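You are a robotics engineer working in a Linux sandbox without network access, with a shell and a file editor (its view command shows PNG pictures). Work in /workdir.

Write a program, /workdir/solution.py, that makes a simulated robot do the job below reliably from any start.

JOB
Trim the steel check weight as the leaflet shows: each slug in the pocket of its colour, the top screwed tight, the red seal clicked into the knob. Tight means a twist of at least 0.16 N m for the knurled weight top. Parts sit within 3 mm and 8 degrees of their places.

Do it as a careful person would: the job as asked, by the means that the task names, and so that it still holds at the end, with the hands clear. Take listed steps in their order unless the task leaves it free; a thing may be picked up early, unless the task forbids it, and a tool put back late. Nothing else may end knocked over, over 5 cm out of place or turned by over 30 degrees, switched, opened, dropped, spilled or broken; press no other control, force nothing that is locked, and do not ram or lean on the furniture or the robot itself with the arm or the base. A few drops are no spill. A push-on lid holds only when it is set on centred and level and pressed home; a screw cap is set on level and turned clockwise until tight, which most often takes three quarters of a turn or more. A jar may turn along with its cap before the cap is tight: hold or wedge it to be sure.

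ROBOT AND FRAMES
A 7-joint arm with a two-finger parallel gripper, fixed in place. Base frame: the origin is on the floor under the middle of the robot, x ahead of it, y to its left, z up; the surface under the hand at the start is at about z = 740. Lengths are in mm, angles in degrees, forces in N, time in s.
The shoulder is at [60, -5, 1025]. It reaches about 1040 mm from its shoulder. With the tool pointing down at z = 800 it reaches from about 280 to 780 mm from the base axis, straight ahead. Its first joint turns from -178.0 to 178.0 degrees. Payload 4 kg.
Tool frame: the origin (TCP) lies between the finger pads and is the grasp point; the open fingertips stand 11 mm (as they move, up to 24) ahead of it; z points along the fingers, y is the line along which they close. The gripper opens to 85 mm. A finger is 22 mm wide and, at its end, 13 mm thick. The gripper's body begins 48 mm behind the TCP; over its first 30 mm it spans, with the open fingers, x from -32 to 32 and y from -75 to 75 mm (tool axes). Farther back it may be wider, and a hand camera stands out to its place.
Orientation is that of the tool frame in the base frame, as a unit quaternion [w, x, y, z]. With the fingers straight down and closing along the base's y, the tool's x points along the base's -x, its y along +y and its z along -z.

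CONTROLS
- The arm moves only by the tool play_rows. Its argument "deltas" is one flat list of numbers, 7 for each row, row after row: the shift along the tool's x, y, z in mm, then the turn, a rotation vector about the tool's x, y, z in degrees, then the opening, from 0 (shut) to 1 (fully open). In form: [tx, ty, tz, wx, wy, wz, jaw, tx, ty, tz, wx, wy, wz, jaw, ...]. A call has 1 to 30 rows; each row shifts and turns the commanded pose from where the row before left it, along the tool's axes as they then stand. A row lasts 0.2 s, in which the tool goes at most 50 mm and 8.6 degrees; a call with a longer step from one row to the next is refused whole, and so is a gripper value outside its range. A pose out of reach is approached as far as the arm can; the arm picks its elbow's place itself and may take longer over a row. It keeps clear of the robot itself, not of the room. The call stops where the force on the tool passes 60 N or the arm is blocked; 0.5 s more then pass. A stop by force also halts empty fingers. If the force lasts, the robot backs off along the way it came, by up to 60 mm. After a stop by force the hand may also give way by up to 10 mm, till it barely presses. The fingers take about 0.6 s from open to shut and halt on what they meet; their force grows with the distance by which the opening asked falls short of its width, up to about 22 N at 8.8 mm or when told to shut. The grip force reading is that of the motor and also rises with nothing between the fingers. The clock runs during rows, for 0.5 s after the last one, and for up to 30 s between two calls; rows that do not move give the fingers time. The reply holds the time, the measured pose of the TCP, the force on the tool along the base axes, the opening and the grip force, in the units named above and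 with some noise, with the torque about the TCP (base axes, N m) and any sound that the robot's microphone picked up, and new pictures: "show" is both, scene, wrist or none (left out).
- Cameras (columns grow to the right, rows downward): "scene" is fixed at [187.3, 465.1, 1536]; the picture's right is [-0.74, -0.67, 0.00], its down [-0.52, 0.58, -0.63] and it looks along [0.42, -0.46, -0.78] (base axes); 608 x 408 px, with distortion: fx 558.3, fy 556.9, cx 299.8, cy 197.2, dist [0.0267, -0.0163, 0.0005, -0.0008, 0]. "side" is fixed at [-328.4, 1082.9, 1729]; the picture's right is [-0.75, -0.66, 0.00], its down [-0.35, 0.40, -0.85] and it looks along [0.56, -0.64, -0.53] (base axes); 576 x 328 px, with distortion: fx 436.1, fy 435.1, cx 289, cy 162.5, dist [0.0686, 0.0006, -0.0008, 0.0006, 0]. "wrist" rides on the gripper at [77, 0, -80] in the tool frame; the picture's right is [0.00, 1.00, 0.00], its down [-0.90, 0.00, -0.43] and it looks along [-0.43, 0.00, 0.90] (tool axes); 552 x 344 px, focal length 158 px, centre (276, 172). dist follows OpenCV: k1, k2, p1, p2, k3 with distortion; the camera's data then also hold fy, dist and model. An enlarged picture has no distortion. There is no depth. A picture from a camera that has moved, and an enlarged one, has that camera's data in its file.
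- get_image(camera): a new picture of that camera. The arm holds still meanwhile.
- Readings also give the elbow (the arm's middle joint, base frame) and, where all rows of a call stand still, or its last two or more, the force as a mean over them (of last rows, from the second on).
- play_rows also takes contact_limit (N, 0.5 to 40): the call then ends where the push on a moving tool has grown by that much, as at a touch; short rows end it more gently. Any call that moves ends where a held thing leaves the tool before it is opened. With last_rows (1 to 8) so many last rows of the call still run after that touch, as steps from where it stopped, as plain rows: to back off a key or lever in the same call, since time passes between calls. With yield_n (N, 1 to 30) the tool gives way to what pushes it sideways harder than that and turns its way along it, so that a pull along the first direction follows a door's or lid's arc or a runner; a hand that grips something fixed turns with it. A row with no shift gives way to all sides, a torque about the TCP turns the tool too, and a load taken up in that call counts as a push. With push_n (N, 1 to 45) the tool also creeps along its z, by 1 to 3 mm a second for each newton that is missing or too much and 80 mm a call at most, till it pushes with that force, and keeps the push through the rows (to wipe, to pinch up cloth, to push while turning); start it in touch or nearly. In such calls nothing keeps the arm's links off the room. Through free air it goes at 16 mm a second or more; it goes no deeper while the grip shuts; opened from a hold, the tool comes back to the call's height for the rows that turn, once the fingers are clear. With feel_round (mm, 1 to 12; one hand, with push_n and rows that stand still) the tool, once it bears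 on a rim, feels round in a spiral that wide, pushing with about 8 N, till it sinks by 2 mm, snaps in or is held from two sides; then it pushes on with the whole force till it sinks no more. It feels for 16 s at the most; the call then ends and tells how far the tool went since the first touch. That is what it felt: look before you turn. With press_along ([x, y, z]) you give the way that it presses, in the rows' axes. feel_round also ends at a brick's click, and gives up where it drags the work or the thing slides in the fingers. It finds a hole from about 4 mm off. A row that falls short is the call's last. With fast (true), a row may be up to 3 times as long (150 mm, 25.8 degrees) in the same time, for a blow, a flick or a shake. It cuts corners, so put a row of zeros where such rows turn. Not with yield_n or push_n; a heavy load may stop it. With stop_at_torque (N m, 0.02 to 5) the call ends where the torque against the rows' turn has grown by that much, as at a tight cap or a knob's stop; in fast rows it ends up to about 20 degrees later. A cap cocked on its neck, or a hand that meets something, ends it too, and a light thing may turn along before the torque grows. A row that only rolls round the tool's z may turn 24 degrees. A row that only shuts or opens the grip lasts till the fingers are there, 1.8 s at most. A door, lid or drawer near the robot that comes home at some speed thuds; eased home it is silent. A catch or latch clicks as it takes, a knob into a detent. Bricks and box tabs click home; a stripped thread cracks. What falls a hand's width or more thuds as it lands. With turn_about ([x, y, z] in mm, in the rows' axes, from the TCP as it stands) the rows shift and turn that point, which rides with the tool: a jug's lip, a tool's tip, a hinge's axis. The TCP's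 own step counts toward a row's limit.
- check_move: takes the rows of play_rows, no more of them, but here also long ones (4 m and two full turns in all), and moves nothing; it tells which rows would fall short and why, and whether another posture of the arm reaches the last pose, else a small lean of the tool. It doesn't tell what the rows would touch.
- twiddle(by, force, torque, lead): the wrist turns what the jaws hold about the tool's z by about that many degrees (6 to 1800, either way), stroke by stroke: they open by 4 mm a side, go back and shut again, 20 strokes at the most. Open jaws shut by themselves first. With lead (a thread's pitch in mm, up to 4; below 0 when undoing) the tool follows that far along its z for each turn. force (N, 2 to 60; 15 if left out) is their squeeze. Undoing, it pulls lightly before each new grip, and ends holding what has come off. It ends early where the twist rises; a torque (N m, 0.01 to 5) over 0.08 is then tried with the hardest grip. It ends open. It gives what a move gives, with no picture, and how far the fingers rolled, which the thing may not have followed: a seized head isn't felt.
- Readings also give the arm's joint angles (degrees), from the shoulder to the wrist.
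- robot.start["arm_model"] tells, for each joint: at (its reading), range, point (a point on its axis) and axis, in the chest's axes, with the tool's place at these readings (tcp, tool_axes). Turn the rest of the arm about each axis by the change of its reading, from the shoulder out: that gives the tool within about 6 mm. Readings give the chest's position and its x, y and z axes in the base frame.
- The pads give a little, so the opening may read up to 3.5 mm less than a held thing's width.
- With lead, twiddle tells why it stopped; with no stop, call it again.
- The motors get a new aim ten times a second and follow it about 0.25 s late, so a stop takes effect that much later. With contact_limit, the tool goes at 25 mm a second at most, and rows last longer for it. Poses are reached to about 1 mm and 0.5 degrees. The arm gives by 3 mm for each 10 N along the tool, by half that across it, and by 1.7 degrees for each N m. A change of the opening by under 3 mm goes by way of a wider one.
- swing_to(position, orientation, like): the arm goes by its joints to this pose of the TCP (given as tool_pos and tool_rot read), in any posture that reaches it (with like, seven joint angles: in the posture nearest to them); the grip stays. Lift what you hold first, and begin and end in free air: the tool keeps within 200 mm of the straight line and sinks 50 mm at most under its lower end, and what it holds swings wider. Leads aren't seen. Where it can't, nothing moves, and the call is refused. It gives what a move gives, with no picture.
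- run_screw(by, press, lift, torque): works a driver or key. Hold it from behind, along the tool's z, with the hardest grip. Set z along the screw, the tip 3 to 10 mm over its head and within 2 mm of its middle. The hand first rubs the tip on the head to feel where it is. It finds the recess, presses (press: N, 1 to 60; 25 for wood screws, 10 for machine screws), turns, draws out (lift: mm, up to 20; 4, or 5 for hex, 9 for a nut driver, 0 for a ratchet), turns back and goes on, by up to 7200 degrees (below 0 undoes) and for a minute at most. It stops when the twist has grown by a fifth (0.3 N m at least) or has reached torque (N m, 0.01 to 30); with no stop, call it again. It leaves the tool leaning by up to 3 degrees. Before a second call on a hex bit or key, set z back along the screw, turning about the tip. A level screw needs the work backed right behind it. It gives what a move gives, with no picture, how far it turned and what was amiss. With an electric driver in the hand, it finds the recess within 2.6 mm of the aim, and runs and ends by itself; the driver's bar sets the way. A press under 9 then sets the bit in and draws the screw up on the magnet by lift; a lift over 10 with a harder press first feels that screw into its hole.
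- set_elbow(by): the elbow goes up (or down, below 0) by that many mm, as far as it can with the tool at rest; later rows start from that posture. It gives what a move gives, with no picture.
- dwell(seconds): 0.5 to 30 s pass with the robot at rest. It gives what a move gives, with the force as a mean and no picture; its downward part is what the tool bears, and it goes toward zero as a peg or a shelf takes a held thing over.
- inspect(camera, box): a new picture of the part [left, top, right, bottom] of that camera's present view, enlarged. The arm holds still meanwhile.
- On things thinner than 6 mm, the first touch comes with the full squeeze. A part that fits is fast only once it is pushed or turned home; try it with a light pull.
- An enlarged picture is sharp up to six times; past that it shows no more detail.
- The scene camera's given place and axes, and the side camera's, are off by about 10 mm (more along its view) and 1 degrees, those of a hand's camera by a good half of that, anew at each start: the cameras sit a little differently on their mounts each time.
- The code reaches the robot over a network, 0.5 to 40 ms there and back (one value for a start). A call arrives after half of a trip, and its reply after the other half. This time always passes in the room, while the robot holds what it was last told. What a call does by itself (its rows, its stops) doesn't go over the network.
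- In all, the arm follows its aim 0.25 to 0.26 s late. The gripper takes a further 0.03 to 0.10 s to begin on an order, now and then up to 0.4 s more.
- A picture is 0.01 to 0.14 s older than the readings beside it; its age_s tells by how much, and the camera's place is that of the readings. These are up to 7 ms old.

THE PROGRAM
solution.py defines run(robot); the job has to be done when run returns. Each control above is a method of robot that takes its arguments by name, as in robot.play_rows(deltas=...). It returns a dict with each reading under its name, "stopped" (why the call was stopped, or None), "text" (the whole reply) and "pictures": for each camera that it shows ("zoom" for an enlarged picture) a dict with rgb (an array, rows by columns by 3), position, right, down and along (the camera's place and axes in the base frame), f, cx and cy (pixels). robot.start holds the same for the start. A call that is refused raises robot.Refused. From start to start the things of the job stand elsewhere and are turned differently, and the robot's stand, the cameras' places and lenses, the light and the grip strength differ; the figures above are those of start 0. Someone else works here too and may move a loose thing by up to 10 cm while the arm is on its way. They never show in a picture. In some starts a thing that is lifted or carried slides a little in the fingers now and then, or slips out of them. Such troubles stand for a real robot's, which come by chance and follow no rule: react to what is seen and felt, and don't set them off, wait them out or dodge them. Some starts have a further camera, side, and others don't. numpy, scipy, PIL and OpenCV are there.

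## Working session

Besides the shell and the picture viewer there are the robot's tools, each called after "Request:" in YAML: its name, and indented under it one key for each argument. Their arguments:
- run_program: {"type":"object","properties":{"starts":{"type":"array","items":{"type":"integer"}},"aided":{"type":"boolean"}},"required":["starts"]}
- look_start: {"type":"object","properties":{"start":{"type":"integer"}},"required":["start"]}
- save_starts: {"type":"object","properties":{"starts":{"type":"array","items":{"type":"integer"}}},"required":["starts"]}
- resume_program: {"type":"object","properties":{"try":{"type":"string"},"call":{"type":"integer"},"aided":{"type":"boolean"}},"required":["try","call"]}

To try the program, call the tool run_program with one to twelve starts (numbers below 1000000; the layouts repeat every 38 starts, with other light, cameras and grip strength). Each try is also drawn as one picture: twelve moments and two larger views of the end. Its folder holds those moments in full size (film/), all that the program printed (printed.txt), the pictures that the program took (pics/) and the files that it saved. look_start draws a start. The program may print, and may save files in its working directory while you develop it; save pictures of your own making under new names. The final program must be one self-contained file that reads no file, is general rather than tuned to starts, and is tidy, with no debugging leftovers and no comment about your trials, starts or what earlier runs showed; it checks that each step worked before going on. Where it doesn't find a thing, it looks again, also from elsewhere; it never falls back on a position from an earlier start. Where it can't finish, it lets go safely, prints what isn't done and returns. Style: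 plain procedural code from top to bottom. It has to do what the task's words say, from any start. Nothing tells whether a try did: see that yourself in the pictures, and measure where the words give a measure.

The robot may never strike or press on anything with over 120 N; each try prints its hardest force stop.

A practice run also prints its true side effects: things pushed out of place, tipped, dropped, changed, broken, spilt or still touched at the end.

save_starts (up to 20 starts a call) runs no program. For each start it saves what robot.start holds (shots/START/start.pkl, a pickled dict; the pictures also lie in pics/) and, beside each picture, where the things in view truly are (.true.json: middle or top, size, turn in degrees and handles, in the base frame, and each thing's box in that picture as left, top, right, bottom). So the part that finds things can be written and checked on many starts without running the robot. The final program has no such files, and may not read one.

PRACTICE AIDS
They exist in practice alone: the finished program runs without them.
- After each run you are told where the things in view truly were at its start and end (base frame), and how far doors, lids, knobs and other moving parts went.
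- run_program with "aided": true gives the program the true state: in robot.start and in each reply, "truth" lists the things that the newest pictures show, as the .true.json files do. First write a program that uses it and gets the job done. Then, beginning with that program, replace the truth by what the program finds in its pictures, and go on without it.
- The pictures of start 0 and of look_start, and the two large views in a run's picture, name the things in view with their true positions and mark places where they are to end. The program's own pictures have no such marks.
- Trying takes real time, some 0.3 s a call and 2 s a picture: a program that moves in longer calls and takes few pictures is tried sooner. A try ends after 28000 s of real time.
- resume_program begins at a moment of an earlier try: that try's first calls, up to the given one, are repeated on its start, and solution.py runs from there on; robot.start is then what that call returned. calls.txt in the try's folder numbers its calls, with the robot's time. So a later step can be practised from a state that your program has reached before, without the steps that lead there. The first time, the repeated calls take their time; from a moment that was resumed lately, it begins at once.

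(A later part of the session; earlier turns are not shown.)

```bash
cat > src/g_job.py <<'EOF'
# ---------------------------------------------------------------- picking up and setting down

def righting_lean(axis):
    """The lean at which a part stands upright that has this axis in the tool's axes; 180 if there is none."""
    return 180.0 if abs(axis[1]) > 0.5 else np.degrees(np.arctan2(axis[0], -axis[2]))


def mouth_of(name):
    """The middle of the opening that a part goes into, or onto."""
    if name in SLUG_RADIUS:
        return bench["pockets"][name]
    return bench["parts"]["body"]["foot"] + UP * (BODY_HEIGHT if name == "top" else KNOB_HEIGHT)


def least_lean(name):
    """How far the hand has to lean to bring a part over its seat."""
    point = mouth_of(name) + UP * (length_of(name) + 45)
    return next((lean for lean in range(0, 30, 5) if joints_for(hand_pose(point, outward(point), lean))), 30)


def grips(part):
    """Ways to take hold of a part, as (effort, pose, width)."""
    name, axis = part["name"], part["axis"]
    start, end, radius = SHAPES[name][0 if name == "top" and axis[2] < -0.5 else -1]
    depth = GRIP_DEPTH[name] / 2
    if abs(axis[2]) < 0.5:
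        ways = product(heading_of(axis) + np.arange(0, 360, 90), (-30, -20, -10, 0, 10, 20, 40, 50, 60))
        along = end - 7
    else:
        ways = product(range(0, 360, 15), (-30, -20, -10, 0, 5, 10, 15, 20, 30, 40, 50, 60))
        along = end - depth if axis[2] > 0 else start + depth
    wanted = least_lean(name)
    for (heading, lean), aside in product(ways, (0, -6, 6)):
        pose = hand_pose(middle_of(part), heading, lean)
        axes = frame(pose)
        endwise = abs(axes[:, 1] @ axis) > 0.5
        width = length_of(name) if endwise else 2 * radius
        hold = middle_of(part) if endwise else part["foot"] + along * axis
        pose[:3] = hold - axes @ [aside, 0, tip_reach(width) - depth]
        pose[2] += max(part["floor"] + 2.5 - lowest(pose, hand_boxes(width)[:1])[0], 0)
        spare = righting_lean(axes.T @ axis) - wanted
        effort = (28 if endwise else 0.25 * abs(spare)) + (6 if wanted and spare < -1 else 0) + 0.7 * abs(aside)
        yield effort + abs(pose[3] - outward(pose)) / 50 + min(abs(pose - arm["pose"])[3:].sum() / 10, 1.5), pose, width


def choose_grip(part):
    """The easiest grip that is within reach and has room, as (cost, pose, width), or None."""
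    points, own = obstacles(without=part["name"]), surface(part)
    best = None
    for effort, pose, width in sorted(grips(part), key=lambda grip: grip[0]):
        if best and effort > best[0]:
            break
        poses = [pose, backed(pose, 15), backed(pose, STANDOFF), shifted(pose, 15 * UP), shifted(pose, 35 * UP)]
        boxes = hand_boxes(width + JAW_PLAY)
        if any(joints_for(other) is None for other in poses) or lowest(pose, boxes[1:]).min() < bench["table"] + 10:
            continue
        room = min(gap(other, boxes, points) for other in poses)
        if room < 1.5 or gap(pose, boxes, own) < 1.5:
            continue
        cost = effort + max(12 - room, 0) ** 2 / 5 + litter_cost(poses[:2], boxes)
        if best is None or cost < best[0]:
            best = cost, pose, width
    return best


def pick_up(name):
    """Go to a part, make sure that it stays put, grip it and lift it."""
    looks = 0
    for _ in range(12):
        part = bench["parts"].get(name) or search(name)
        grip = choose_grip(part)
        if grip is None:
            raise Trouble(f"the fingers have no room or reach for the {label(name)}")
        _, pose, width = grip
        ready = backed(pose, STANDOFF)
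        if looks >= 2 and abs(ready - arm["pose"]).max() < 3:
            break
        arm["opening"] = min(width + JAW_PLAY, FULL_OPENING)
        travel(ready) if abs(ready - arm["pose"]).max() > 5 else settle(ready, 1.0)
        looks = looks + 1 if examine(part) else 0
    else:
        raise Trouble(f"the {label(name)} did not show steadily at one place")
    settle(backed(pose, GRIP_DEPTH[name] + 12), 0.8)
    blocked = feel_to(pose, 4) and np.linalg.norm(arm["at"] - pose[:3]) > 3
    if not blocked:
        set_jaws(0)
    del bench["parts"][name]
    if blocked or abs(arm["width"] - width) > 3:
        report = "the fingers met something" if blocked else f"the fingers shut to {arm['width']:.0f} mm"
        let_go(width)
        raise Trouble(f"{report} at the {label(name)}")
    foot, axis = arm["axes"].T @ (part["foot"] - arm["at"]), arm["axes"].T @ part["axis"]
    axis = unit(axis * ([0, 1, 0] if abs(axis[1]) > 0.5 else [1, 0, 1]))
    foot[1] = -axis[1] * length_of(name) / 2
    arm["held"] = {"name": name, "foot": foot, "axis": axis, "width": width}
    bench["mistaken"].clear()
    move(shifted(pose, 35 * UP))


def in_hand():
    """The held part in the base frame."""
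    held = arm["held"]
    return {"name": held["name"], "foot": arm["at"] + arm["axes"] @ held["foot"], "axis": arm["axes"] @ held["axis"]}


def holding_at(foot, heading, lean):
    """The hand pose that puts the held part's foot at a point."""
    pose = hand_pose(foot, heading, lean)
    return shifted(pose, -frame(pose) @ arm["held"]["foot"])


def let_go(width, play=JAW_PLAY):
    """Open the fingers a little wider than this and draw them back."""
    arm["held"] = None
    set_jaws(width + play)
    move(within_reach(backed(arm["pose"], STANDOFF)), step=12)


def free_spots():
    """Places on the table with room all round, the handiest first."""
    cells = bench["cells"]
    room = 4 * cv2.distanceTransform(bench["bare"].astype(np.uint8), cv2.DIST_L2, 5)
    for name, part in bench["parts"].items():
        room = np.minimum(room, np.linalg.norm((cells - middle_of(part))[..., :2], axis=-1) - SHAPES[name][0][2] - 10)
    merit = (np.minimum(room, 75) - 0.15 * abs(np.linalg.norm(cells[..., :2], axis=-1) - 610)
             - 0.08 * np.linalg.norm(cells - arm["at"], axis=-1))
    merit[room < SHAPES[arm["held"]["name"]][0][2] + 20] = -np.inf
    spots = []
    while len(spots) < 10 and np.isfinite(merit.max()):
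        spots.append(cells[np.unravel_index(merit.argmax(), merit.shape)])
        merit[np.linalg.norm(cells - spots[-1], axis=-1) < 55] = -np.inf
    return spots


def set_down():
    """Put the held part on a free spot, upright if the grip allows, else lying so that it is easy to right."""
    held, points = arm["held"], obstacles()
    name, righting = held["name"], righting_lean(held["axis"])
    boxes = hand_boxes(held["width"] + JAW_PLAY)
    leans = [0.0] if righting == 180 else [wrap(righting - tilt) for tilt in (0, 90, -90, 180)]
    options = []
    for (rank, spot), lean in product(enumerate(free_spots()), [lean for lean in leans if -52 < lean < 63]):
        fitting = []
        for turn in range(-150, 151, 30):
            axis = frame(hand_pose(spot, outward(spot) + turn, lean)) @ held["axis"]
            part = resting(name, spot, bench["table"], 90 - 90 * round(axis[2]), heading_of(axis))
            pose = holding_at(part["foot"], outward(spot) + turn, lean)
            poses = [pose, shifted(pose, 40 * UP), backed(pose, STANDOFF)]
            if lowest(pose, boxes[1:]).min() > bench["table"] + 10 and all(
                    joints_for(other) is not None and gap(other, boxes, points) > 10 for other in poses):
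                fitting.append((litter_cost(poses[:1], boxes) + abs(turn) / 60 + rank, pose, part))
        options += fitting if fitting and abs(fitting[0][2]["axis"][2]) < 0.5 else sorted(fitting, key=lambda o: o[0])[:1]
    best = None
    for cost, pose, part in sorted(options, key=lambda option: option[0]):
        if best and cost + 0.15 * np.degrees(np.arccos(part["axis"][2])) > best[0]:
            continue
        grip = choose_grip(part)
        if grip and (best is None or cost + grip[0] < best[0]):
            best = cost + grip[0], pose, part
    if best is None:
        raise Trouble(f"no free spot for the {label(name)} was found")
    _, pose, part = best
    travel(shifted(pose, 40 * UP))
    feel_to(shifted(pose, -6 * UP), 4)
    bench["parts"][name] = part
    let_go(held["width"])


# ---------------------------------------------------------------- fitting the parts

def choose_approach():
    """The heading and lean with which the held part goes deepest into its seat, and that depth, or None."""
    held, points = arm["held"], obstacles()
    name, lean, mouth = held["name"], righting_lean(held["axis"]), mouth_of(held["name"])
    if not -33 < lean < (52 if name == "top" else 33):
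        return None
    boxes = hand_boxes(held["width"] + 6)
    options = []
    for turn in range(-150, 151, 10):
        pose = holding_at(mouth, outward(mouth) + turn, lean)
        way = [staging(pose), shifted(pose, 20 * UP), pose]
        if any(joints_for(other) is None or gap(other, boxes, points) < 4 for other in way):
            continue
        depth = 0.0
        while depth < SEAT_DEPTH[name] and gap(shifted(pose, -(depth + 0.5) * UP), boxes, points) > 1.0:
            depth += 0.5
        if depth >= (SEAT_DEPTH[name] if name == "top" else 3.5):
            options.append((min(depth, 10) - abs(turn) / 40, pose[3], lean, depth))
    return max(options)[1:] if options else None


def staging(pose):
    """From the pose at a seat's mouth, the one short of it where the camera sees both seat and part."""
    return shifted(pose, 28 * UP - 70 * level(pose[3]))


def check_hold():
    """See whether the held part has slid or tipped in the fingers, and correct its pose there."""
    held, part = arm["held"], in_hand()
    name, hinge = held["name"], arm["axes"][:, 1]
    head = part["foot"] + part["axis"] * length_of(name)
    if name == "top":
        picture = close_up(head, 24)
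        hole = find_knob_hole(picture, head, 9)
        if hole is None:
            raise Trouble("the top does not hang straight in the fingers")
        ray = hole - picture["eye"]
        seen = dict(part, foot=part["foot"] + UP * ray[2] * ((head - hole)[:2] @ ray[:2]) / (ray[:2] @ ray[:2]))
    else:
        picture = with_clues(close_up(middle_of(part), 30))
        pivot = head - part["axis"] * GRIP_DEPTH[name] / 2

        def slid(values):
            turn = turned(hinge * 2 * values[1:].sum())
            return dict(part, foot=pivot + turn @ (part["foot"] - pivot) - UP * values[0], axis=turn @ part["axis"])

        seen = best_fit(picture, slid, [1.5] if name == "seal" else [1.5, 1.5], 0.05)
        evidence, area = agreement(picture, seen)
        if evidence < 0.35 * area:
            raise Trouble(f"the {label(name)} does not show in the fingers as it was gripped")
        if evidence < agreement(picture, part)[0] + 0.04 * area:
            return
    held.update(foot=arm["axes"].T @ (seen["foot"] - arm["at"]), axis=arm["axes"].T @ seen["axis"])


def see_mouth(name):
    """Measure where the seat of a part is now."""
    mouth = mouth_of(name)
    if name == "top":
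        return mouth
    picture = close_up(mouth, 26)
    seen = find_knob_hole(picture, mouth, 6) if name == "seal" else fit_ring(picture, name, mouth)
    if seen is None:
        raise Trouble(f"the seat of the {label(name)} does not show where it was")
    return seen


def insert():
    """Set the held part into its seat and let it go; return False if the grip does not allow that."""
    name = arm["held"]["name"]
    for aside in (0.0, 0.0, 1.5, -1.5, 0.0, 3.0, -3.0):
        approach = choose_approach()
        if approach is None:
            return False
        travel(staging(holding_at(mouth_of(name), *approach[:2])))
        check_hold()
        mouth, approach = see_mouth(name), choose_approach()
        if approach is None:
            return False
        heading, lean, depth = approach
        pose = holding_at(mouth + aside * level(heading), heading, lean)
        if abs(heading - arm["pose"][3]) > 1:
            travel(staging(pose))
        move(shifted(pose, 20 * UP))
        settle(shifted(pose, 5 * UP), 0.6)
        touched = feel_to(shifted(pose, -(depth + (4 if name == "top" else 0)) * UP), 6 if name == "top" else 4)
        sunk = mouth[2] - in_hand()["foot"][2]
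        if not touched or sunk > (4.0 if name == "top" else 2.7):
            let_go(arm["held"]["width"], 12 if name == "top" else 6)
            return True
        move(shifted(pose, 20 * UP), step=10)
        move(staging(pose))
    raise Trouble(f"the {label(name)} would not go into its seat")


def press(point, force):
    """Press down near a point with the shut fingertips; return the height of what they met and any sound."""
    boxes = hand_boxes(0)
    poses = [hand_pose(point, outward(point), lean) for lean in (0, 3, 6, 10)]
    poses = [backed(pose, tip_reach(0)) for pose in poses]
    pose = next((pose for pose in poses if joints_for(shifted(pose, 12 * UP)) is not None), poses[-1])
    arm["opening"] = 0.0
    travel(within_reach(shifted(pose, 30 * UP)))
    settle(shifted(pose, 10 * UP), 1.0)
    touched = feel_to(shifted(pose, -(4 + 0.4 * force) * UP), force)
    heard = arm["reply"].get("heard") or ""
    height = arm["at"][2] - (pose[2] - point[2]) if touched else -np.inf
    move(within_reach(shifted(pose, 35 * UP)), step=12)
    return height, heard


def proud_by(name):
    """How far a slug stands higher than when seated in its pocket, or None if it does not show there."""
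    pocket = bench["pockets"][name]
    travel(within_reach(backed(hand_pose(pocket - 15 * level(outward(pocket)), outward(pocket), 0), 75)))
    picture = with_clues(close_up(pocket + 10 * UP, 30))
    trials = [(*agreement(picture, dict(upright(name, pocket - sunk * UP), hidden=sunk)), SEAT_DEPTH[name] - sunk)
              for sunk in np.arange(0, SEAT_DEPTH[name] + 2.1, 0.5)]
    evidence, area, proud = max(trials)
    return proud if evidence > 0.55 * area else None


def fit_slug(name):
    """Check that a slug that was set into its pocket has gone down to the bottom; help it if not."""
    for _ in range(3):
        proud = proud_by(name)
        if proud is None:
            raise Trouble(f"the {label(name)} does not show in its pocket")
        bench["parts"][name] = upright(name, bench["pockets"][name] + (proud - SEAT_DEPTH[name]) * UP)
        if proud <= 2:
            bench["parts"][name] = upright(name, bench["pockets"][name] - SEAT_DEPTH[name] * UP)
            return
        press(bench["parts"][name]["foot"] + length_of(name) * UP, 6)
    raise Trouble(f"the {label(name)} stands {proud:.0f} mm too high in its pocket")


def twist_now():
    """The clockwise twist that the hand exerts, as a mean of a few readings."""
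    return -np.mean([note(arm["robot"].dwell(seconds=0.5))["moment"][2] for _ in range(4)])


def screw_top():
    """Turn the top clockwise by its knob, stroke by stroke, till the measured twist shows it tight."""
    body, width = bench["parts"]["body"]["foot"], 2 * SHAPES["top"][-1][2]
    foot = body + (BODY_HEIGHT - SEAT_DEPTH["top"]) * UP
    bench["parts"]["top"] = upright("top", foot)
    turns = 0.0
    for stroke in range(8):
        knob = foot + (length_of("top") - min(turns, 3.5) * THREAD_PITCH) * UP
        pose = hand_pose(knob + (tip_reach(width) - GRIP_DEPTH["top"]) * UP, outward(knob) + 150, 0)
        arm["opening"] = width + 14
        if stroke == 0:
            travel(within_reach(shifted(pose, 40 * UP)))
            settle(within_reach(shifted(pose, 17 * UP)), 1.0)
            if feel_to(pose, 4):
                raise Trouble("the fingers met something beside the knob")
        else:
            move(pose, turn=20)
        settle(pose, 0.5)
        set_jaws(0)
        if abs(arm["width"] - width) > 3:
            raise Trouble(f"the fingers shut to {arm['width']:.0f} mm at the knob")
        end = np.array([*arm["pose"][:3], pose[3] - 285, 0])
        stopped = play(between(arm["pose"], end, 25, 10), push_n=4, stop_at_torque=TWIST - 0.06)
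        turns += (pose[3] - arm["pose"][3]) / 360
        twist = twist_now() if stopped else 0.0
        for _ in range(14 if stopped else 0):
            if twist > TWIST:
                let_go(width, 14)
                return twist, turns
            play([arm["pose"] - [0, 0, 0, 1.5, 0]])
            twist = twist_now()
        set_jaws(width + 14)
    raise Trouble("the top turns on without getting tight")


def fit_top():
    """Screw the top on and check by touch that it has gone all the way down."""
    twist, turns = screw_top()
    knob = mouth_of("seal")
    bench["parts"]["top"] = upright("top", knob - length_of("top") * UP)
    height, _ = press(knob, 4)
    if abs(height - knob[2]) > 2.5:
        raise Trouble(f"after {turns:.1f} turns the top is tight {height - knob[2]:.1f} mm off its place")
    print(f"The top was screwed on by {turns:.1f} turns, to {twist:.2f} N m.")


def fit_seal():
    """Press the seal into the knob till it clicks."""
    seal = upright("seal", mouth_of("seal") - SEAT_DEPTH["seal"] * UP)
    head = seal["foot"] + length_of("seal") * UP
    bench["parts"]["seal"] = seal
    for force in (18, 26, 36):
        height, heard = press(head, force)
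        if "snap" in heard or "click" in heard:
            return
    raise Trouble(f"the seal did not click; its head is {height - head[2]:.1f} mm off its place")


def fit(name):
    """Bring one part to its seat, with new grips where needed, and fasten it."""
    for _ in range(6):
        pick_up(name)
        if insert():
            break
        set_down()
    else:
        raise Trouble(f"no fit grip on the {label(name)} was got")
    fit_slug(name) if name in SLUG_RADIUS else fit_top() if name == "top" else fit_seal()


def make_safe():
    """Put down what the hand holds, open it and draw it back."""
    if arm["held"]:
        set_down()
    elif arm["opening"] == 0 and arm["width"] > 3:
        let_go(arm["width"])


def run(robot):
    arm.clear()
    bench.clear()
    arm.update(robot=robot, opening=FULL_OPENING, held=None)
    bench.update(parts={}, fitted=["body"], leaflets=[], mistaken=[])
    note(robot.start)
    learn_arm(robot.start)
    learn_camera(robot.start)
    try:
        find_body()
        for name in LOOSE:
            for _ in range(6):
                try:
                    fit(name)
                    bench["fitted"].append(name)
                    break
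                except Trouble as trouble:
                    print(f"Trying the {label(name)} again:", trouble)
                    make_safe()
            else:
                raise Trouble(f"the {label(name)} could not be fitted")
        travel(within_reach(hand_pose(mouth_of("seal") + 130 * UP, outward(mouth_of("seal")), 10)))
        print("Done: the slugs are in their pockets, the top is tight and the seal has clicked in.")
    except (Trouble, robot.Refused) as trouble:
        print("Stopped:", trouble)
        print("Not done:", ", ".join(label(name) for name in LOOSE if name not in bench["fitted"]))
EOF
cat > dev/trace.py <<'EOF'


# ======== dev tracing
import builtins, time as _time, pickle, traceback
_log=open('log.txt','w')
np.set_printoptions(precision=1,suppress=True,linewidth=200)
def log(*a):
    builtins.print('[%5.1f c%d]'%(arm['reply']['clock'] if 'reply' in arm else 0,_S['calls']),*a,file=_log); _log.flush()
def print(*a):
    log('>>',*a); builtins.print(*a)
FULL={n:n+' tipped slug' for n in SLUG_RADIUS}; FULL.update(top='knurled weight top',seal='red seal',body='check weight body')
_S=dict(calls=0,truth={},data=[])
class Spy:
    def __init__(s,r): s.r=r; s.start=r.start; s.Refused=r.Refused
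    def __getattr__(s,k):
        f=getattr(s.r,k)
        def g(**a):
            _S['calls']+=1
            rep=f(**a)
            if rep.get('truth') and k=='inspect': _S['truth']={t['name']:t for t in rep['truth']}
            if rep.get('stopped') or rep.get('heard'): log('   stop:',(rep.get('stopped') or '')[:70],rep.get('heard'),rep['tool_pos'],rep['wrist_force'],rep['moment'])
            return rep
        return g
def vs(p):
    t=_S['truth'].get(FULL[p['name']])
    s='%s mid %s ax %s q %.2f'%(p['name'],middle_of(p),np.round(p['axis'],2).tolist(),p.get('likeness',0))
    return s+(' err %s tilt %s'%(middle_of(p)-t['centre'],t['tilt']) if t else '')
def _wrap(name,after):
    f=globals()[name]
    def g(*a,**k):
        t=_time.process_time(); r=f(*a,**k); after(a,r,_time.process_time()-t); return r
    globals()[name]=g
def _keep(kind,pic,**k):
    _S['data'].append(dict(kind=kind,pic={k:v for k,v in pic.items() if k in('rgb','eye','axes','f','cx','cy')},truth=_S['truth'],
        arm={k:v for k,v in arm.items() if k not in('robot','reply')},bench=pickle.loads(pickle.dumps({k:v for k,v in bench.items() if k not in('cells','bare','littered')})),calls=_S['calls'],**k))
_wrap('calibrate',lambda a,r,t:log('calib',np.round(arm['mount'],2).tolist(),np.mean(list(r.values()),0),np.round(arm['balance'],2).tolist()))
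_wrap('find_leaflets',lambda a,r,t:log('leaflets',[c.mean(0) for c in r],'green %.3f'%bench['green']))
_wrap('with_clues',lambda a,r,t:_keep('clues',a[0]))
_wrap('recognise',lambda a,r,t:[log('  see',vs(p)) for p in r.values()]+[log('  cpu %.1f'%t) if t>3 else 0])
_wrap('pick_up',lambda a,r,t:log('picked',a[0],arm['pose'],'held',arm['held']['foot'],'w',arm['width'],'cpu %.1f'%t))
_wrap('choose_approach',lambda a,r,t:log('  approach',None if r is None else np.array(r)))
_wrap('check_hold',lambda a,r,t:log('  hold',arm['held']['foot'],'%.1f'%righting_lean(arm['held']['axis']),vs(in_hand())))
_wrap('see_mouth',lambda a,r,t:log('  mouth',np.round(r-mouth_of(a[0]),2).tolist()))
_wrap('feel_to',lambda a,r,t:log('  feel',r,arm['at']-a[0][:3],*(['foot',in_hand()['foot']-mouth_of(arm['held']['name'])] if arm['held'] else [])))
_wrap('set_down',lambda a,r,t:log('set down',arm['pose'],'cpu %.1f'%t))
_wrap('proud_by',lambda a,r,t:log('  proud',a[0],r))
_wrap('press',lambda a,r,t:log('  press',a[1],'%.1f'%(r[0]-a[0][2]),r[1]))
_wrap('twist_now',lambda a,r,t:log('  twist %.3f'%r,arm['pose']))
_wrap('route',lambda a,r,t:log('  NO ROUTE',arm['pose'],a[0]) if r is None else None)
_run=run
def run(robot):
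    try: _run(Spy(robot))
    except Exception: log(traceback.format_exc()); builtins.print('CRASH')
    log('end'); pickle.dump((_S['data'],dict(bench)),open('log.pkl','wb'))
EOF
cat > mk.sh <<'EOF'
#!/bin/sh
cd /workdir; cat src/[a-z]_*.py "$@" > solution.py; python3 -c "import ast;ast.parse(open('solution.py').read())"; wc -l solution.py
EOF
chmod +x mk.sh; ./mk.sh dev/trace.py; python3 -m pyflakes solution.py 2>/dev/null | head
```

```text
1321 solution.py
```

Request:
run_program:
  starts: [0,2]
  aided: true

```text
start 0: the program ran to its end; ended at 254 s after 220 calls; force stops 0; side effects: none; picture: runs/015_start0/film.png
truly, at the start (base frame, mm): red tipped slug middle [510.0, 212.0, 754.0], turned 158.0 degrees; blue tipped slug middle [606.0, 30.0, 754.0], turned 55.0 degrees; green tipped slug middle [699.0, 99.0, 754.0], turned -95.0 degrees; yellow tipped slug middle [663.0, 187.0, 754.0], turned 7.0 degrees; knurled weight top middle [559.0, -54.0, 768.0], turned -49.0 degrees; red seal middle [461.0, 236.0, 748.0], turned 119.0 degrees; check weight body middle [585.0, 140.0, 788.0], turned -90.0 degrees
truly, at the end (base frame, mm): red tipped slug middle [598.0, 152.0, 834.0], turned -172.0 degrees; blue tipped slug middle [597.0, 128.0, 834.0], turned 91.0 degrees; green tipped slug middle [572.0, 127.0, 834.0], turned -96.0 degrees; yellow tipped slug middle [572.0, 153.0, 834.0], turned 8.0 degrees; knurled weight top middle [559.0, -54.0, 768.0], turned -49.0 degrees; red seal middle [461.0, 236.0, 748.0], turned 119.0 degrees; check weight body middle [585.0, 140.0, 788.0], turned -90.0 degrees; slug holder middle [595.0, 290.0, 747.0], turned -90.0 degrees; check weight leaflet middle [870.0, 97.0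, 873.0], turned -91.0 degrees
Trying the yellow slug again: the yellow slug does not show in its pocket
Trying the yellow slug again: the fingers have no room or reach for the yellow slug
Trying the yellow slug again: the fingers have no room or reach for the yellow slug
Trying the yellow slug again: the fingers have no room or reach for the yellow slug
Trying the yellow slug again: the fingers have no room or reach for the yellow slug
Trying the yellow slug again: the fingers have no room or reach for the yellow slug
Stopped: the yellow slug could not be fitted
Not done: yellow slug, top, seal

start 2: the program ran to its end; ended at 662 s after 515 calls; force stops 0; side effects: none; picture: runs/015_start2/film.png
truly, at the start (base frame, mm): red tipped slug middle [596.0, 137.0, 754.0], turned 78.0 degrees; blue tipped slug middle [736.0, 273.0, 754.0], turned -131.0 degrees; green tipped slug middle [547.0, 301.0, 754.0], turned -58.0 degrees; yellow tipped slug middle [608.0, 372.0, 754.0], turned -1.0 degrees; knurled weight top middle [736.0, -21.0, 768.0], turned 55.0 degrees; red seal middle [770.0, 412.0, 748.0], turned 70.0 degrees; check weight body middle [685.0, 190.0, 788.0], turned -90.0 degrees; slug holder middle [695.0, 340.0, 747.0], turned -90.0 degrees
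truly, at the end (base frame, mm): red tipped slug middle [698.0, 202.0, 834.0], turned 80.0 degrees; blue tipped slug middle [697.0, 177.0, 834.0], turned -138.0 degrees; green tipped slug middle [673.0, 178.0, 834.0], turned -57.0 degrees; yellow tipped slug middle [673.0, 203.0, 834.0], turned 26.0 degrees; knurled weight top middle [736.0, -21.0, 768.0], turned 55.0 degrees; red seal middle [770.0, 412.0, 748.0], turned 70.0 degrees; check weight body middle [685.0, 190.0, 788.0], turned -90.0 degrees; check weight leaflet middle [920.0, 138.0, 873.0], turned -90.0 degrees; slug holder middle [695.0, 340.0, 747.0], turned -90.0 degrees
Trying the blue slug again: the blue slug has left the fingers
One view of the table was left out: stopped in row 2: the held thing left the tool; the commanded pose is now the measured one
Trying the blue slug again: the blue slug has left the fingers
One view of the table was left out: stopped in row 2: the held thing left the tool; the commanded pose is now the measured one
Trying the yellow slug again: the yellow slug does not show in its pocket
Trying the yellow slug again: the fingers have no room or reach for the yellow slug
Trying the yellow slug again: the fingers have no room or reach for the yellow slug
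Trying the yellow slug again: the fingers have no room or reach for the yellow slug
Trying the yellow slug again: the fingers have no room or reach for the yellow slug
Trying the yellow slug again: the fingers have no room or reach for the yellow slug
Stopped: the yellow slug could not be fitted
Not done: yellow slug, top, seal
```

```bash
cd /workdir && ls && cat mk.sh && wc -l src/* dev/* && cat src/a_head.py src/b_arm.py src/c_pics.py
```

```text
dev
mk.sh
mont.py
pics
runs
shots
solution.py
src
start0
summ.py
t.py
v
#!/bin/sh
cd /workdir; cat src/[a-z]_*.py "$@" > solution.py; python3 -c "import ast;ast.parse(open('solution.py').read())"; wc -l solution.py
   77 src/a_head.py
  151 src/b_arm.py
   91 src/c_pics.py
  129 src/d_body.py
  197 src/e_parts.py
  207 src/f_room.py
  415 src/g_job.py
   56 dev/base.py
   20 dev/base2.py
   11 dev/common.py
   22 dev/e1.py
   27 dev/e2.py
   24 dev/e3.py
   17 dev/e4.py
   21 dev/e5.py
   15 dev/e6.py
   17 dev/lib.py
   21 dev/m0.py
   51 dev/m1.py
   64 dev/m2.py
   64 dev/m3.py
   14 dev/m4.py
   38 dev/p1.py
   25 dev/t_base.py
   54 dev/trace.py
   35 dev/vis.py
 1863 total
"""Trim the steel check weight: slugs into their pockets, top screwed tight, seal clicked in.

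Lengths are in mm, angles in degrees. A hand pose is [x, y, z, heading, lean]: the heading is
that of the camera's side of the hand, and a positive lean tips the fingers towards it.
A part is a dict with its name, the middle of its foot and its axis from foot to head.
"""
from functools import lru_cache
from itertools import product

import cv2
import numpy as np
from scipy.optimize import least_squares, minimize
from scipy.spatial.transform import Rotation

UP = np.array([0.0, 0.0, 1.0])
CIRCLE = np.array([[np.cos(angle), np.sin(angle), 0.0] for angle in np.arange(24) * np.pi / 12])

# Every part is a stack of cylinders along its axis: (from, to, radius).
SLUG_RADIUS = {"red": 9.5, "green": 8.0, "blue": 6.5, "yellow": 5.5}
SHAPES = {name: [(0, 28, radius)] for name, radius in SLUG_RADIUS.items()}
SHAPES["top"] = [(0, 30, 36), (30, 42, 11), (42, 56, 18)]
SHAPES["seal"] = [(0, 7, 4), (7, 17, 8)]
SHAPES["body"] = [(0, 82, 45), (82, 96, 30)]
LOOSE = [*SLUG_RADIUS, "top", "seal"]  # in the leaflet's order
GRIP_DEPTH = {**dict.fromkeys(SLUG_RADIUS, 10.0), "top": 13.0, "seal": 8.0}
SEAT_DEPTH = {**dict.fromkeys(SLUG_RADIUS, 16.0), "top": 7.0, "seal": 7.0}

TABLE_GUESS = 740.0
BODY_HEIGHT = 96.0
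KNOB_HEIGHT = 140.0  # above the table, with the top screwed home
POCKET_CIRCLE = 17.68
RING_OFFSET = 1.75  # from a slug's radius to that of the coloured ring round its pocket
KNOB_HOLE_RADIUS = 4.95  # at the outer edge of its chamfer
THREAD_PITCH = 1.5
TWIST = 0.26  # N m, with a margin over the 0.16 that counts as tight
RACK_HEIGHT = 15.0
LEAFLET_WIDTH, LEAFLET_HEIGHT, LEAFLET_DEPTH = 420.0, 270.0, 260.0
WORK_RADIUS = 430.0  # round the body

FULL_OPENING = 85.0
JAW_PLAY = 9.0  # how much wider than a part the fingers open
STANDOFF = 45.0

arm = {}
bench = {}


class Trouble(Exception):
    """A step did not work out; the message says what was seen or felt."""


def label(name):
    return name + " slug" if name in SLUG_RADIUS else name


def unit(vector):
    return vector / np.linalg.norm(vector)


def level(heading):
    """Horizontal unit vector(s) with this heading."""
    angle = np.radians(heading)
    return np.stack([np.cos(angle), np.sin(angle), 0 * angle], -1)


def heading_of(vector):
    return np.degrees(np.arctan2(vector[1], vector[0]))


def wrap(angle):
    return (angle + 180.0) % 360.0 - 180.0


def turned(rotation_vector):
    return Rotation.from_rotvec(rotation_vector, degrees=True).as_matrix()


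# ---------------------------------------------------------------- moving the arm

def frame(pose):
    """The tool's axes, as columns, at a hand pose."""
    ahead = level(pose[3])
    lean = np.radians(pose[4])
    x = ahead * np.cos(lean) + UP * np.sin(lean)
    z = ahead * np.sin(lean) - UP * np.cos(lean)
    return np.column_stack([x, [ahead[1], -ahead[0], 0.0], z])


def shifted(pose, shift):
    return np.concatenate([pose[:3] + shift, pose[3:]])


def backed(pose, distance):
    """The pose this far back along the fingers."""
    return shifted(pose, -distance * frame(pose)[:, 2])


def outward(point):
    """The heading from the shoulder to a point."""
    return heading_of(point[:3] - arm["shoulder"])


def hand_pose(point, heading, lean):
    """A pose whose heading is counted so that the wrist does not wind up."""
    return np.array([*point, outward(point) + wrap(heading - outward(point)), lean])


def tip_reach(opening):
    """How far the fingertips stand ahead of the TCP at this opening."""
    return np.interp(opening, [0, 20, 35, 50, 65, 85], [24.0, 24.0, 23.0, 21.0, 18.0, 11.0])


def learn_arm(start):
    """Take the shoulder's place and the lengths of the links from the arm's model."""
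    model = start["arm_model"]
    points = np.array(model["point"])
    arm["shoulder"] = np.array(start["chest position"]) + [points[0][0], points[0][1], points[1][2]]
    ends = [points[1], points[3], points[5], np.array(model["tcp"])]
    arm["links"] = np.linalg.norm(np.diff(ends, axis=0), axis=1)


def joints_for(pose):
    """Joint angles with the elbow up, or None where the pose is not within easy reach."""
    upper, fore, hand = arm["links"]
    axes = frame(pose)
    reach = pose[:3] - hand * axes[:, 2] - arm["shoulder"]
    span = np.linalg.norm(reach)
    if not 290 < span < upper + fore - 5 or np.hypot(*reach[:2]) < 200:
        return None
    bearing = heading_of(reach)
    elbow = np.arccos((span ** 2 - upper ** 2 - fore ** 2) / (2 * upper * fore))
    shoulder = np.arccos(reach[2] / span) - np.arctan2(fore * np.sin(elbow), upper + fore * np.cos(elbow))
    forearm = level(bearing) * np.sin(shoulder + elbow) + UP * np.cos(shoulder + elbow)
    side = level(bearing + 90)
    hinge = np.cross(forearm, axes[:, 2])
    bend = np.degrees(np.arccos(forearm @ axes[:, 2]))
    twist = -np.degrees(np.arctan2(np.cross(side, hinge) @ forearm, side @ hinge))
    roll = np.degrees(np.arctan2(np.cross(hinge, axes[:, 1]) @ axes[:, 2], -hinge @ axes[:, 1]))
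    if not 12 < bend < 112 or abs(twist) > 100 or abs(roll) > 160 or abs(bearing) > 168:
        return None
    return [bearing, np.degrees(shoulder), 0.0, np.degrees(elbow), twist, bend, roll]


def note(reply):
    """Keep the readings of a reply."""
    w, x, y, z = reply["tool_rot"]
    arm.update(reply=reply, at=np.array(reply["tool_pos"], float), width=reply["grip_width"],
               axes=Rotation.from_quat([x, y, z, w]).as_matrix())
    return reply


def take_stock():
    """After a stop, go on from where the tool really is."""
    x, y, z = arm["axes"].T
    arm.update(pose=hand_pose(arm["at"], heading_of(y) + 90, np.degrees(np.arctan2(x[2], -z[2]))), aim=arm["axes"])


def between(start, end, step, turn):
    """Evenly spaced poses after start up to end."""
    change = end - start
    count = max(np.linalg.norm(change[:3]) / step, np.linalg.norm(change[3:]) / turn, 1)
    return np.linspace(start, end, int(np.ceil(count)) + 1)[1:]


def play(poses, **options):
    """Take the hand through these poses; return why it stopped, or None."""
    for first in range(0, len(poses), 30):
        deltas = []
        for pose in poses[first:first + 30]:
            axes = frame(pose)
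            deltas += [*arm["aim"].T @ (pose[:3] - arm["pose"][:3]),
                       *Rotation.from_matrix(arm["aim"].T @ axes).as_rotvec(degrees=True),
                       arm["opening"] / FULL_OPENING]
            arm.update(pose=np.array(pose, float), aim=axes)
        reply = note(arm["robot"].play_rows(deltas=[float(value) for value in deltas], **options))
        short = "push_n" not in options and np.linalg.norm(arm["at"] - arm["pose"][:3]) > 12
        if reply["stopped"] or short or "push_n" in options:
            take_stock()
        if arm["held"] and arm["width"] < arm["held"]["width"] - 4:
            name, arm["held"] = arm["held"]["name"], None
            raise Trouble(f"the {label(name)} has left the fingers")
        if reply["stopped"] or short:
            return reply["stopped"] or "the arm fell short"
    return None


def move(pose, step=25.0, turn=8.0, **options):
    """A straight move and a moment of rest; return why it stopped, or None."""
    stopped = play([*between(arm["pose"], pose, step, turn), pose], **options)
    # Part of the miss at the end of one move is still there at the end of the next.
    arm["pose"][:3] += 0.5 * (arm["at"] - arm["pose"][:3])
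    return stopped


def settle(pose, tolerance):
    """Move to a pose in free air and correct till the readings show the hand there."""
    for _ in range(6):
        stopped = move(pose)
        if stopped:
            raise Trouble(stopped)
        miss = arm["at"] - pose[:3]
        if np.hypot(*miss[:2]) < tolerance and abs(miss[2]) < 2 * tolerance:
            return


def feel_to(pose, force):
    """Move slowly towards a pose; return whether something stopped the hand."""
    return move(pose, step=3.0, contact_limit=force) is not None


def set_jaws(opening):
    arm["opening"] = float(np.clip(opening, 0, FULL_OPENING))
    play([arm["pose"]] * 4)


def swing(pose):
    """Go to a pose by the joints, into the posture with the elbow up."""
    x, y, z, w = Rotation.from_matrix(frame(pose)).as_quat()
    reply = note(arm["robot"].swing_to(position=[float(value) for value in pose[:3]],
                                       orientation=[float(value) for value in (w, x, y, z)],
                                       like=[float(value) for value in joints_for(pose)]))
    arm.update(pose=np.array(pose, float), aim=frame(pose))
    if reply["stopped"]:
        take_stock()
        raise Trouble("the arm was stopped on its way: " + reply["stopped"])
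    note(arm["robot"].dwell(seconds=0.5))


# ---------------------------------------------------------------- pictures

def placed(picture, mount=None):
    """Where the hand camera really stood for a picture, and its axes as columns."""
    mount = arm["mount"] if mount is None else mount
    given = np.column_stack([picture["right"], picture["down"], picture["along"]])
    return picture["position"] + given @ mount[:3], given @ turned(mount[3:])


def calibrated(picture):
    eye, axes = placed(picture)
    return dict(picture, eye=eye, axes=axes)


def project(picture, points):
    local = (np.asarray(points, float) - picture["eye"]) @ picture["axes"]
    return local[..., :2] / np.maximum(local[..., 2:], 1e-3) * picture["f"] + [picture["cx"], picture["cy"]]


def on_plane(picture, pixel, height):
    """The point at this height that shows at a pixel."""
    ray = picture["axes"] @ [pixel[0] - picture["cx"], pixel[1] - picture["cy"], picture["f"]]
    return picture["eye"] + ray * (height - picture["eye"][2]) / ray[2]


def sample(picture, layer, points):
    """The values of a layer of the picture where a 2-D array of points shows; 0 outside it."""
    pixels = np.clip(project(picture, points), -9999, 9999).astype(np.float32)
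    return cv2.remap(np.asarray(layer, np.float32), pixels[..., 0], pixels[..., 1], cv2.INTER_LINEAR)


def plane_grid(middle, half, pitch):
    steps = np.arange(-half, half + pitch / 2, pitch)
    x, y = np.meshgrid(steps, steps)
    return np.stack([x, y, 0 * x], -1) + middle


def learn_camera(start):
    """Keep the hand camera's lens and its given place on the tool."""
    picture = start["pictures"]["wrist"]
    given = np.column_stack([picture["right"], picture["down"], picture["along"]])
    arm["lens"] = {key: picture[key] for key in ("f", "cx", "cy")}
    arm["size"] = np.array(picture["rgb"].shape[1::-1])
    arm["camera"] = arm["axes"].T @ (picture["position"] - arm["at"]), arm["axes"].T @ given
    arm.update(mount=np.zeros(6), balance=np.ones(3))


def camera_at(position, axes):
    """The hand camera's view, without a picture, with the tool at this place."""
    offset, given = arm["camera"]
    right, down, along = (axes @ given).T
    return calibrated(dict(arm["lens"], position=position + axes @ offset, right=right, down=down, along=along))


def enlarge(box):
    return calibrated(arm["robot"].inspect(camera="wrist", box=[int(edge) for edge in box])["pictures"]["zoom"])


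def close_up(point, radius):
    """An enlarged picture of what lies within this radius of a point."""
    view = camera_at(arm["at"], arm["axes"])
    depth = max((point - view["eye"]) @ view["axes"][:, 2], 40.0)
    half = np.minimum(max(radius * view["f"] / depth, 22) * arm["size"] / arm["size"][1], arm["size"] / 2)
    middle = np.clip(project(view, point), half, arm["size"] - half)
    return enlarge([*(middle - half), *(middle + half)])


def panorama():
    """The view ahead of the fingers, put together from enlarged tiles."""
    zoom = 3
    width, height = arm["size"]
    rgb = np.zeros((int(0.7 * zoom * height), zoom * width, 3), np.uint8)
    lens = {key: zoom * value for key, value in arm["lens"].items()}
    for top in (0.0, 0.33 * height):
        for left in (0.0, 0.32 * width, 0.64 * width):
            tile = enlarge([left, top, left + 0.36 * width, top + 0.36 * height])
            scale = lens["f"] / tile["f"]
            warp = np.array([[scale, 0, lens["cx"] - scale * tile["cx"]], [0, scale, lens["cy"] - scale * tile["cy"]]])
            cv2.warpAffine(tile["rgb"], warp, rgb.shape[1::-1], dst=rgb, borderMode=cv2.BORDER_TRANSPARENT)
    return dict(tile, rgb=rgb, **lens)


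def tints(rgb):
    """How strongly each pixel shows each of the four colours, whatever its brightness."""
    red, green, blue = np.moveaxis((rgb * arm["balance"]).astype(np.float32), -1, 0)
    scale = np.maximum(np.maximum(red, green), blue) + 15
    return {"red": (red - np.maximum(green, blue)) / scale, "green": (green - np.maximum(red, blue)) / scale,
            "blue": (blue - np.maximum(red, green)) / scale, "yellow": (np.minimum(red, green) - blue) / scale,
            "orange": (red - green) / scale, "light": scale}
```

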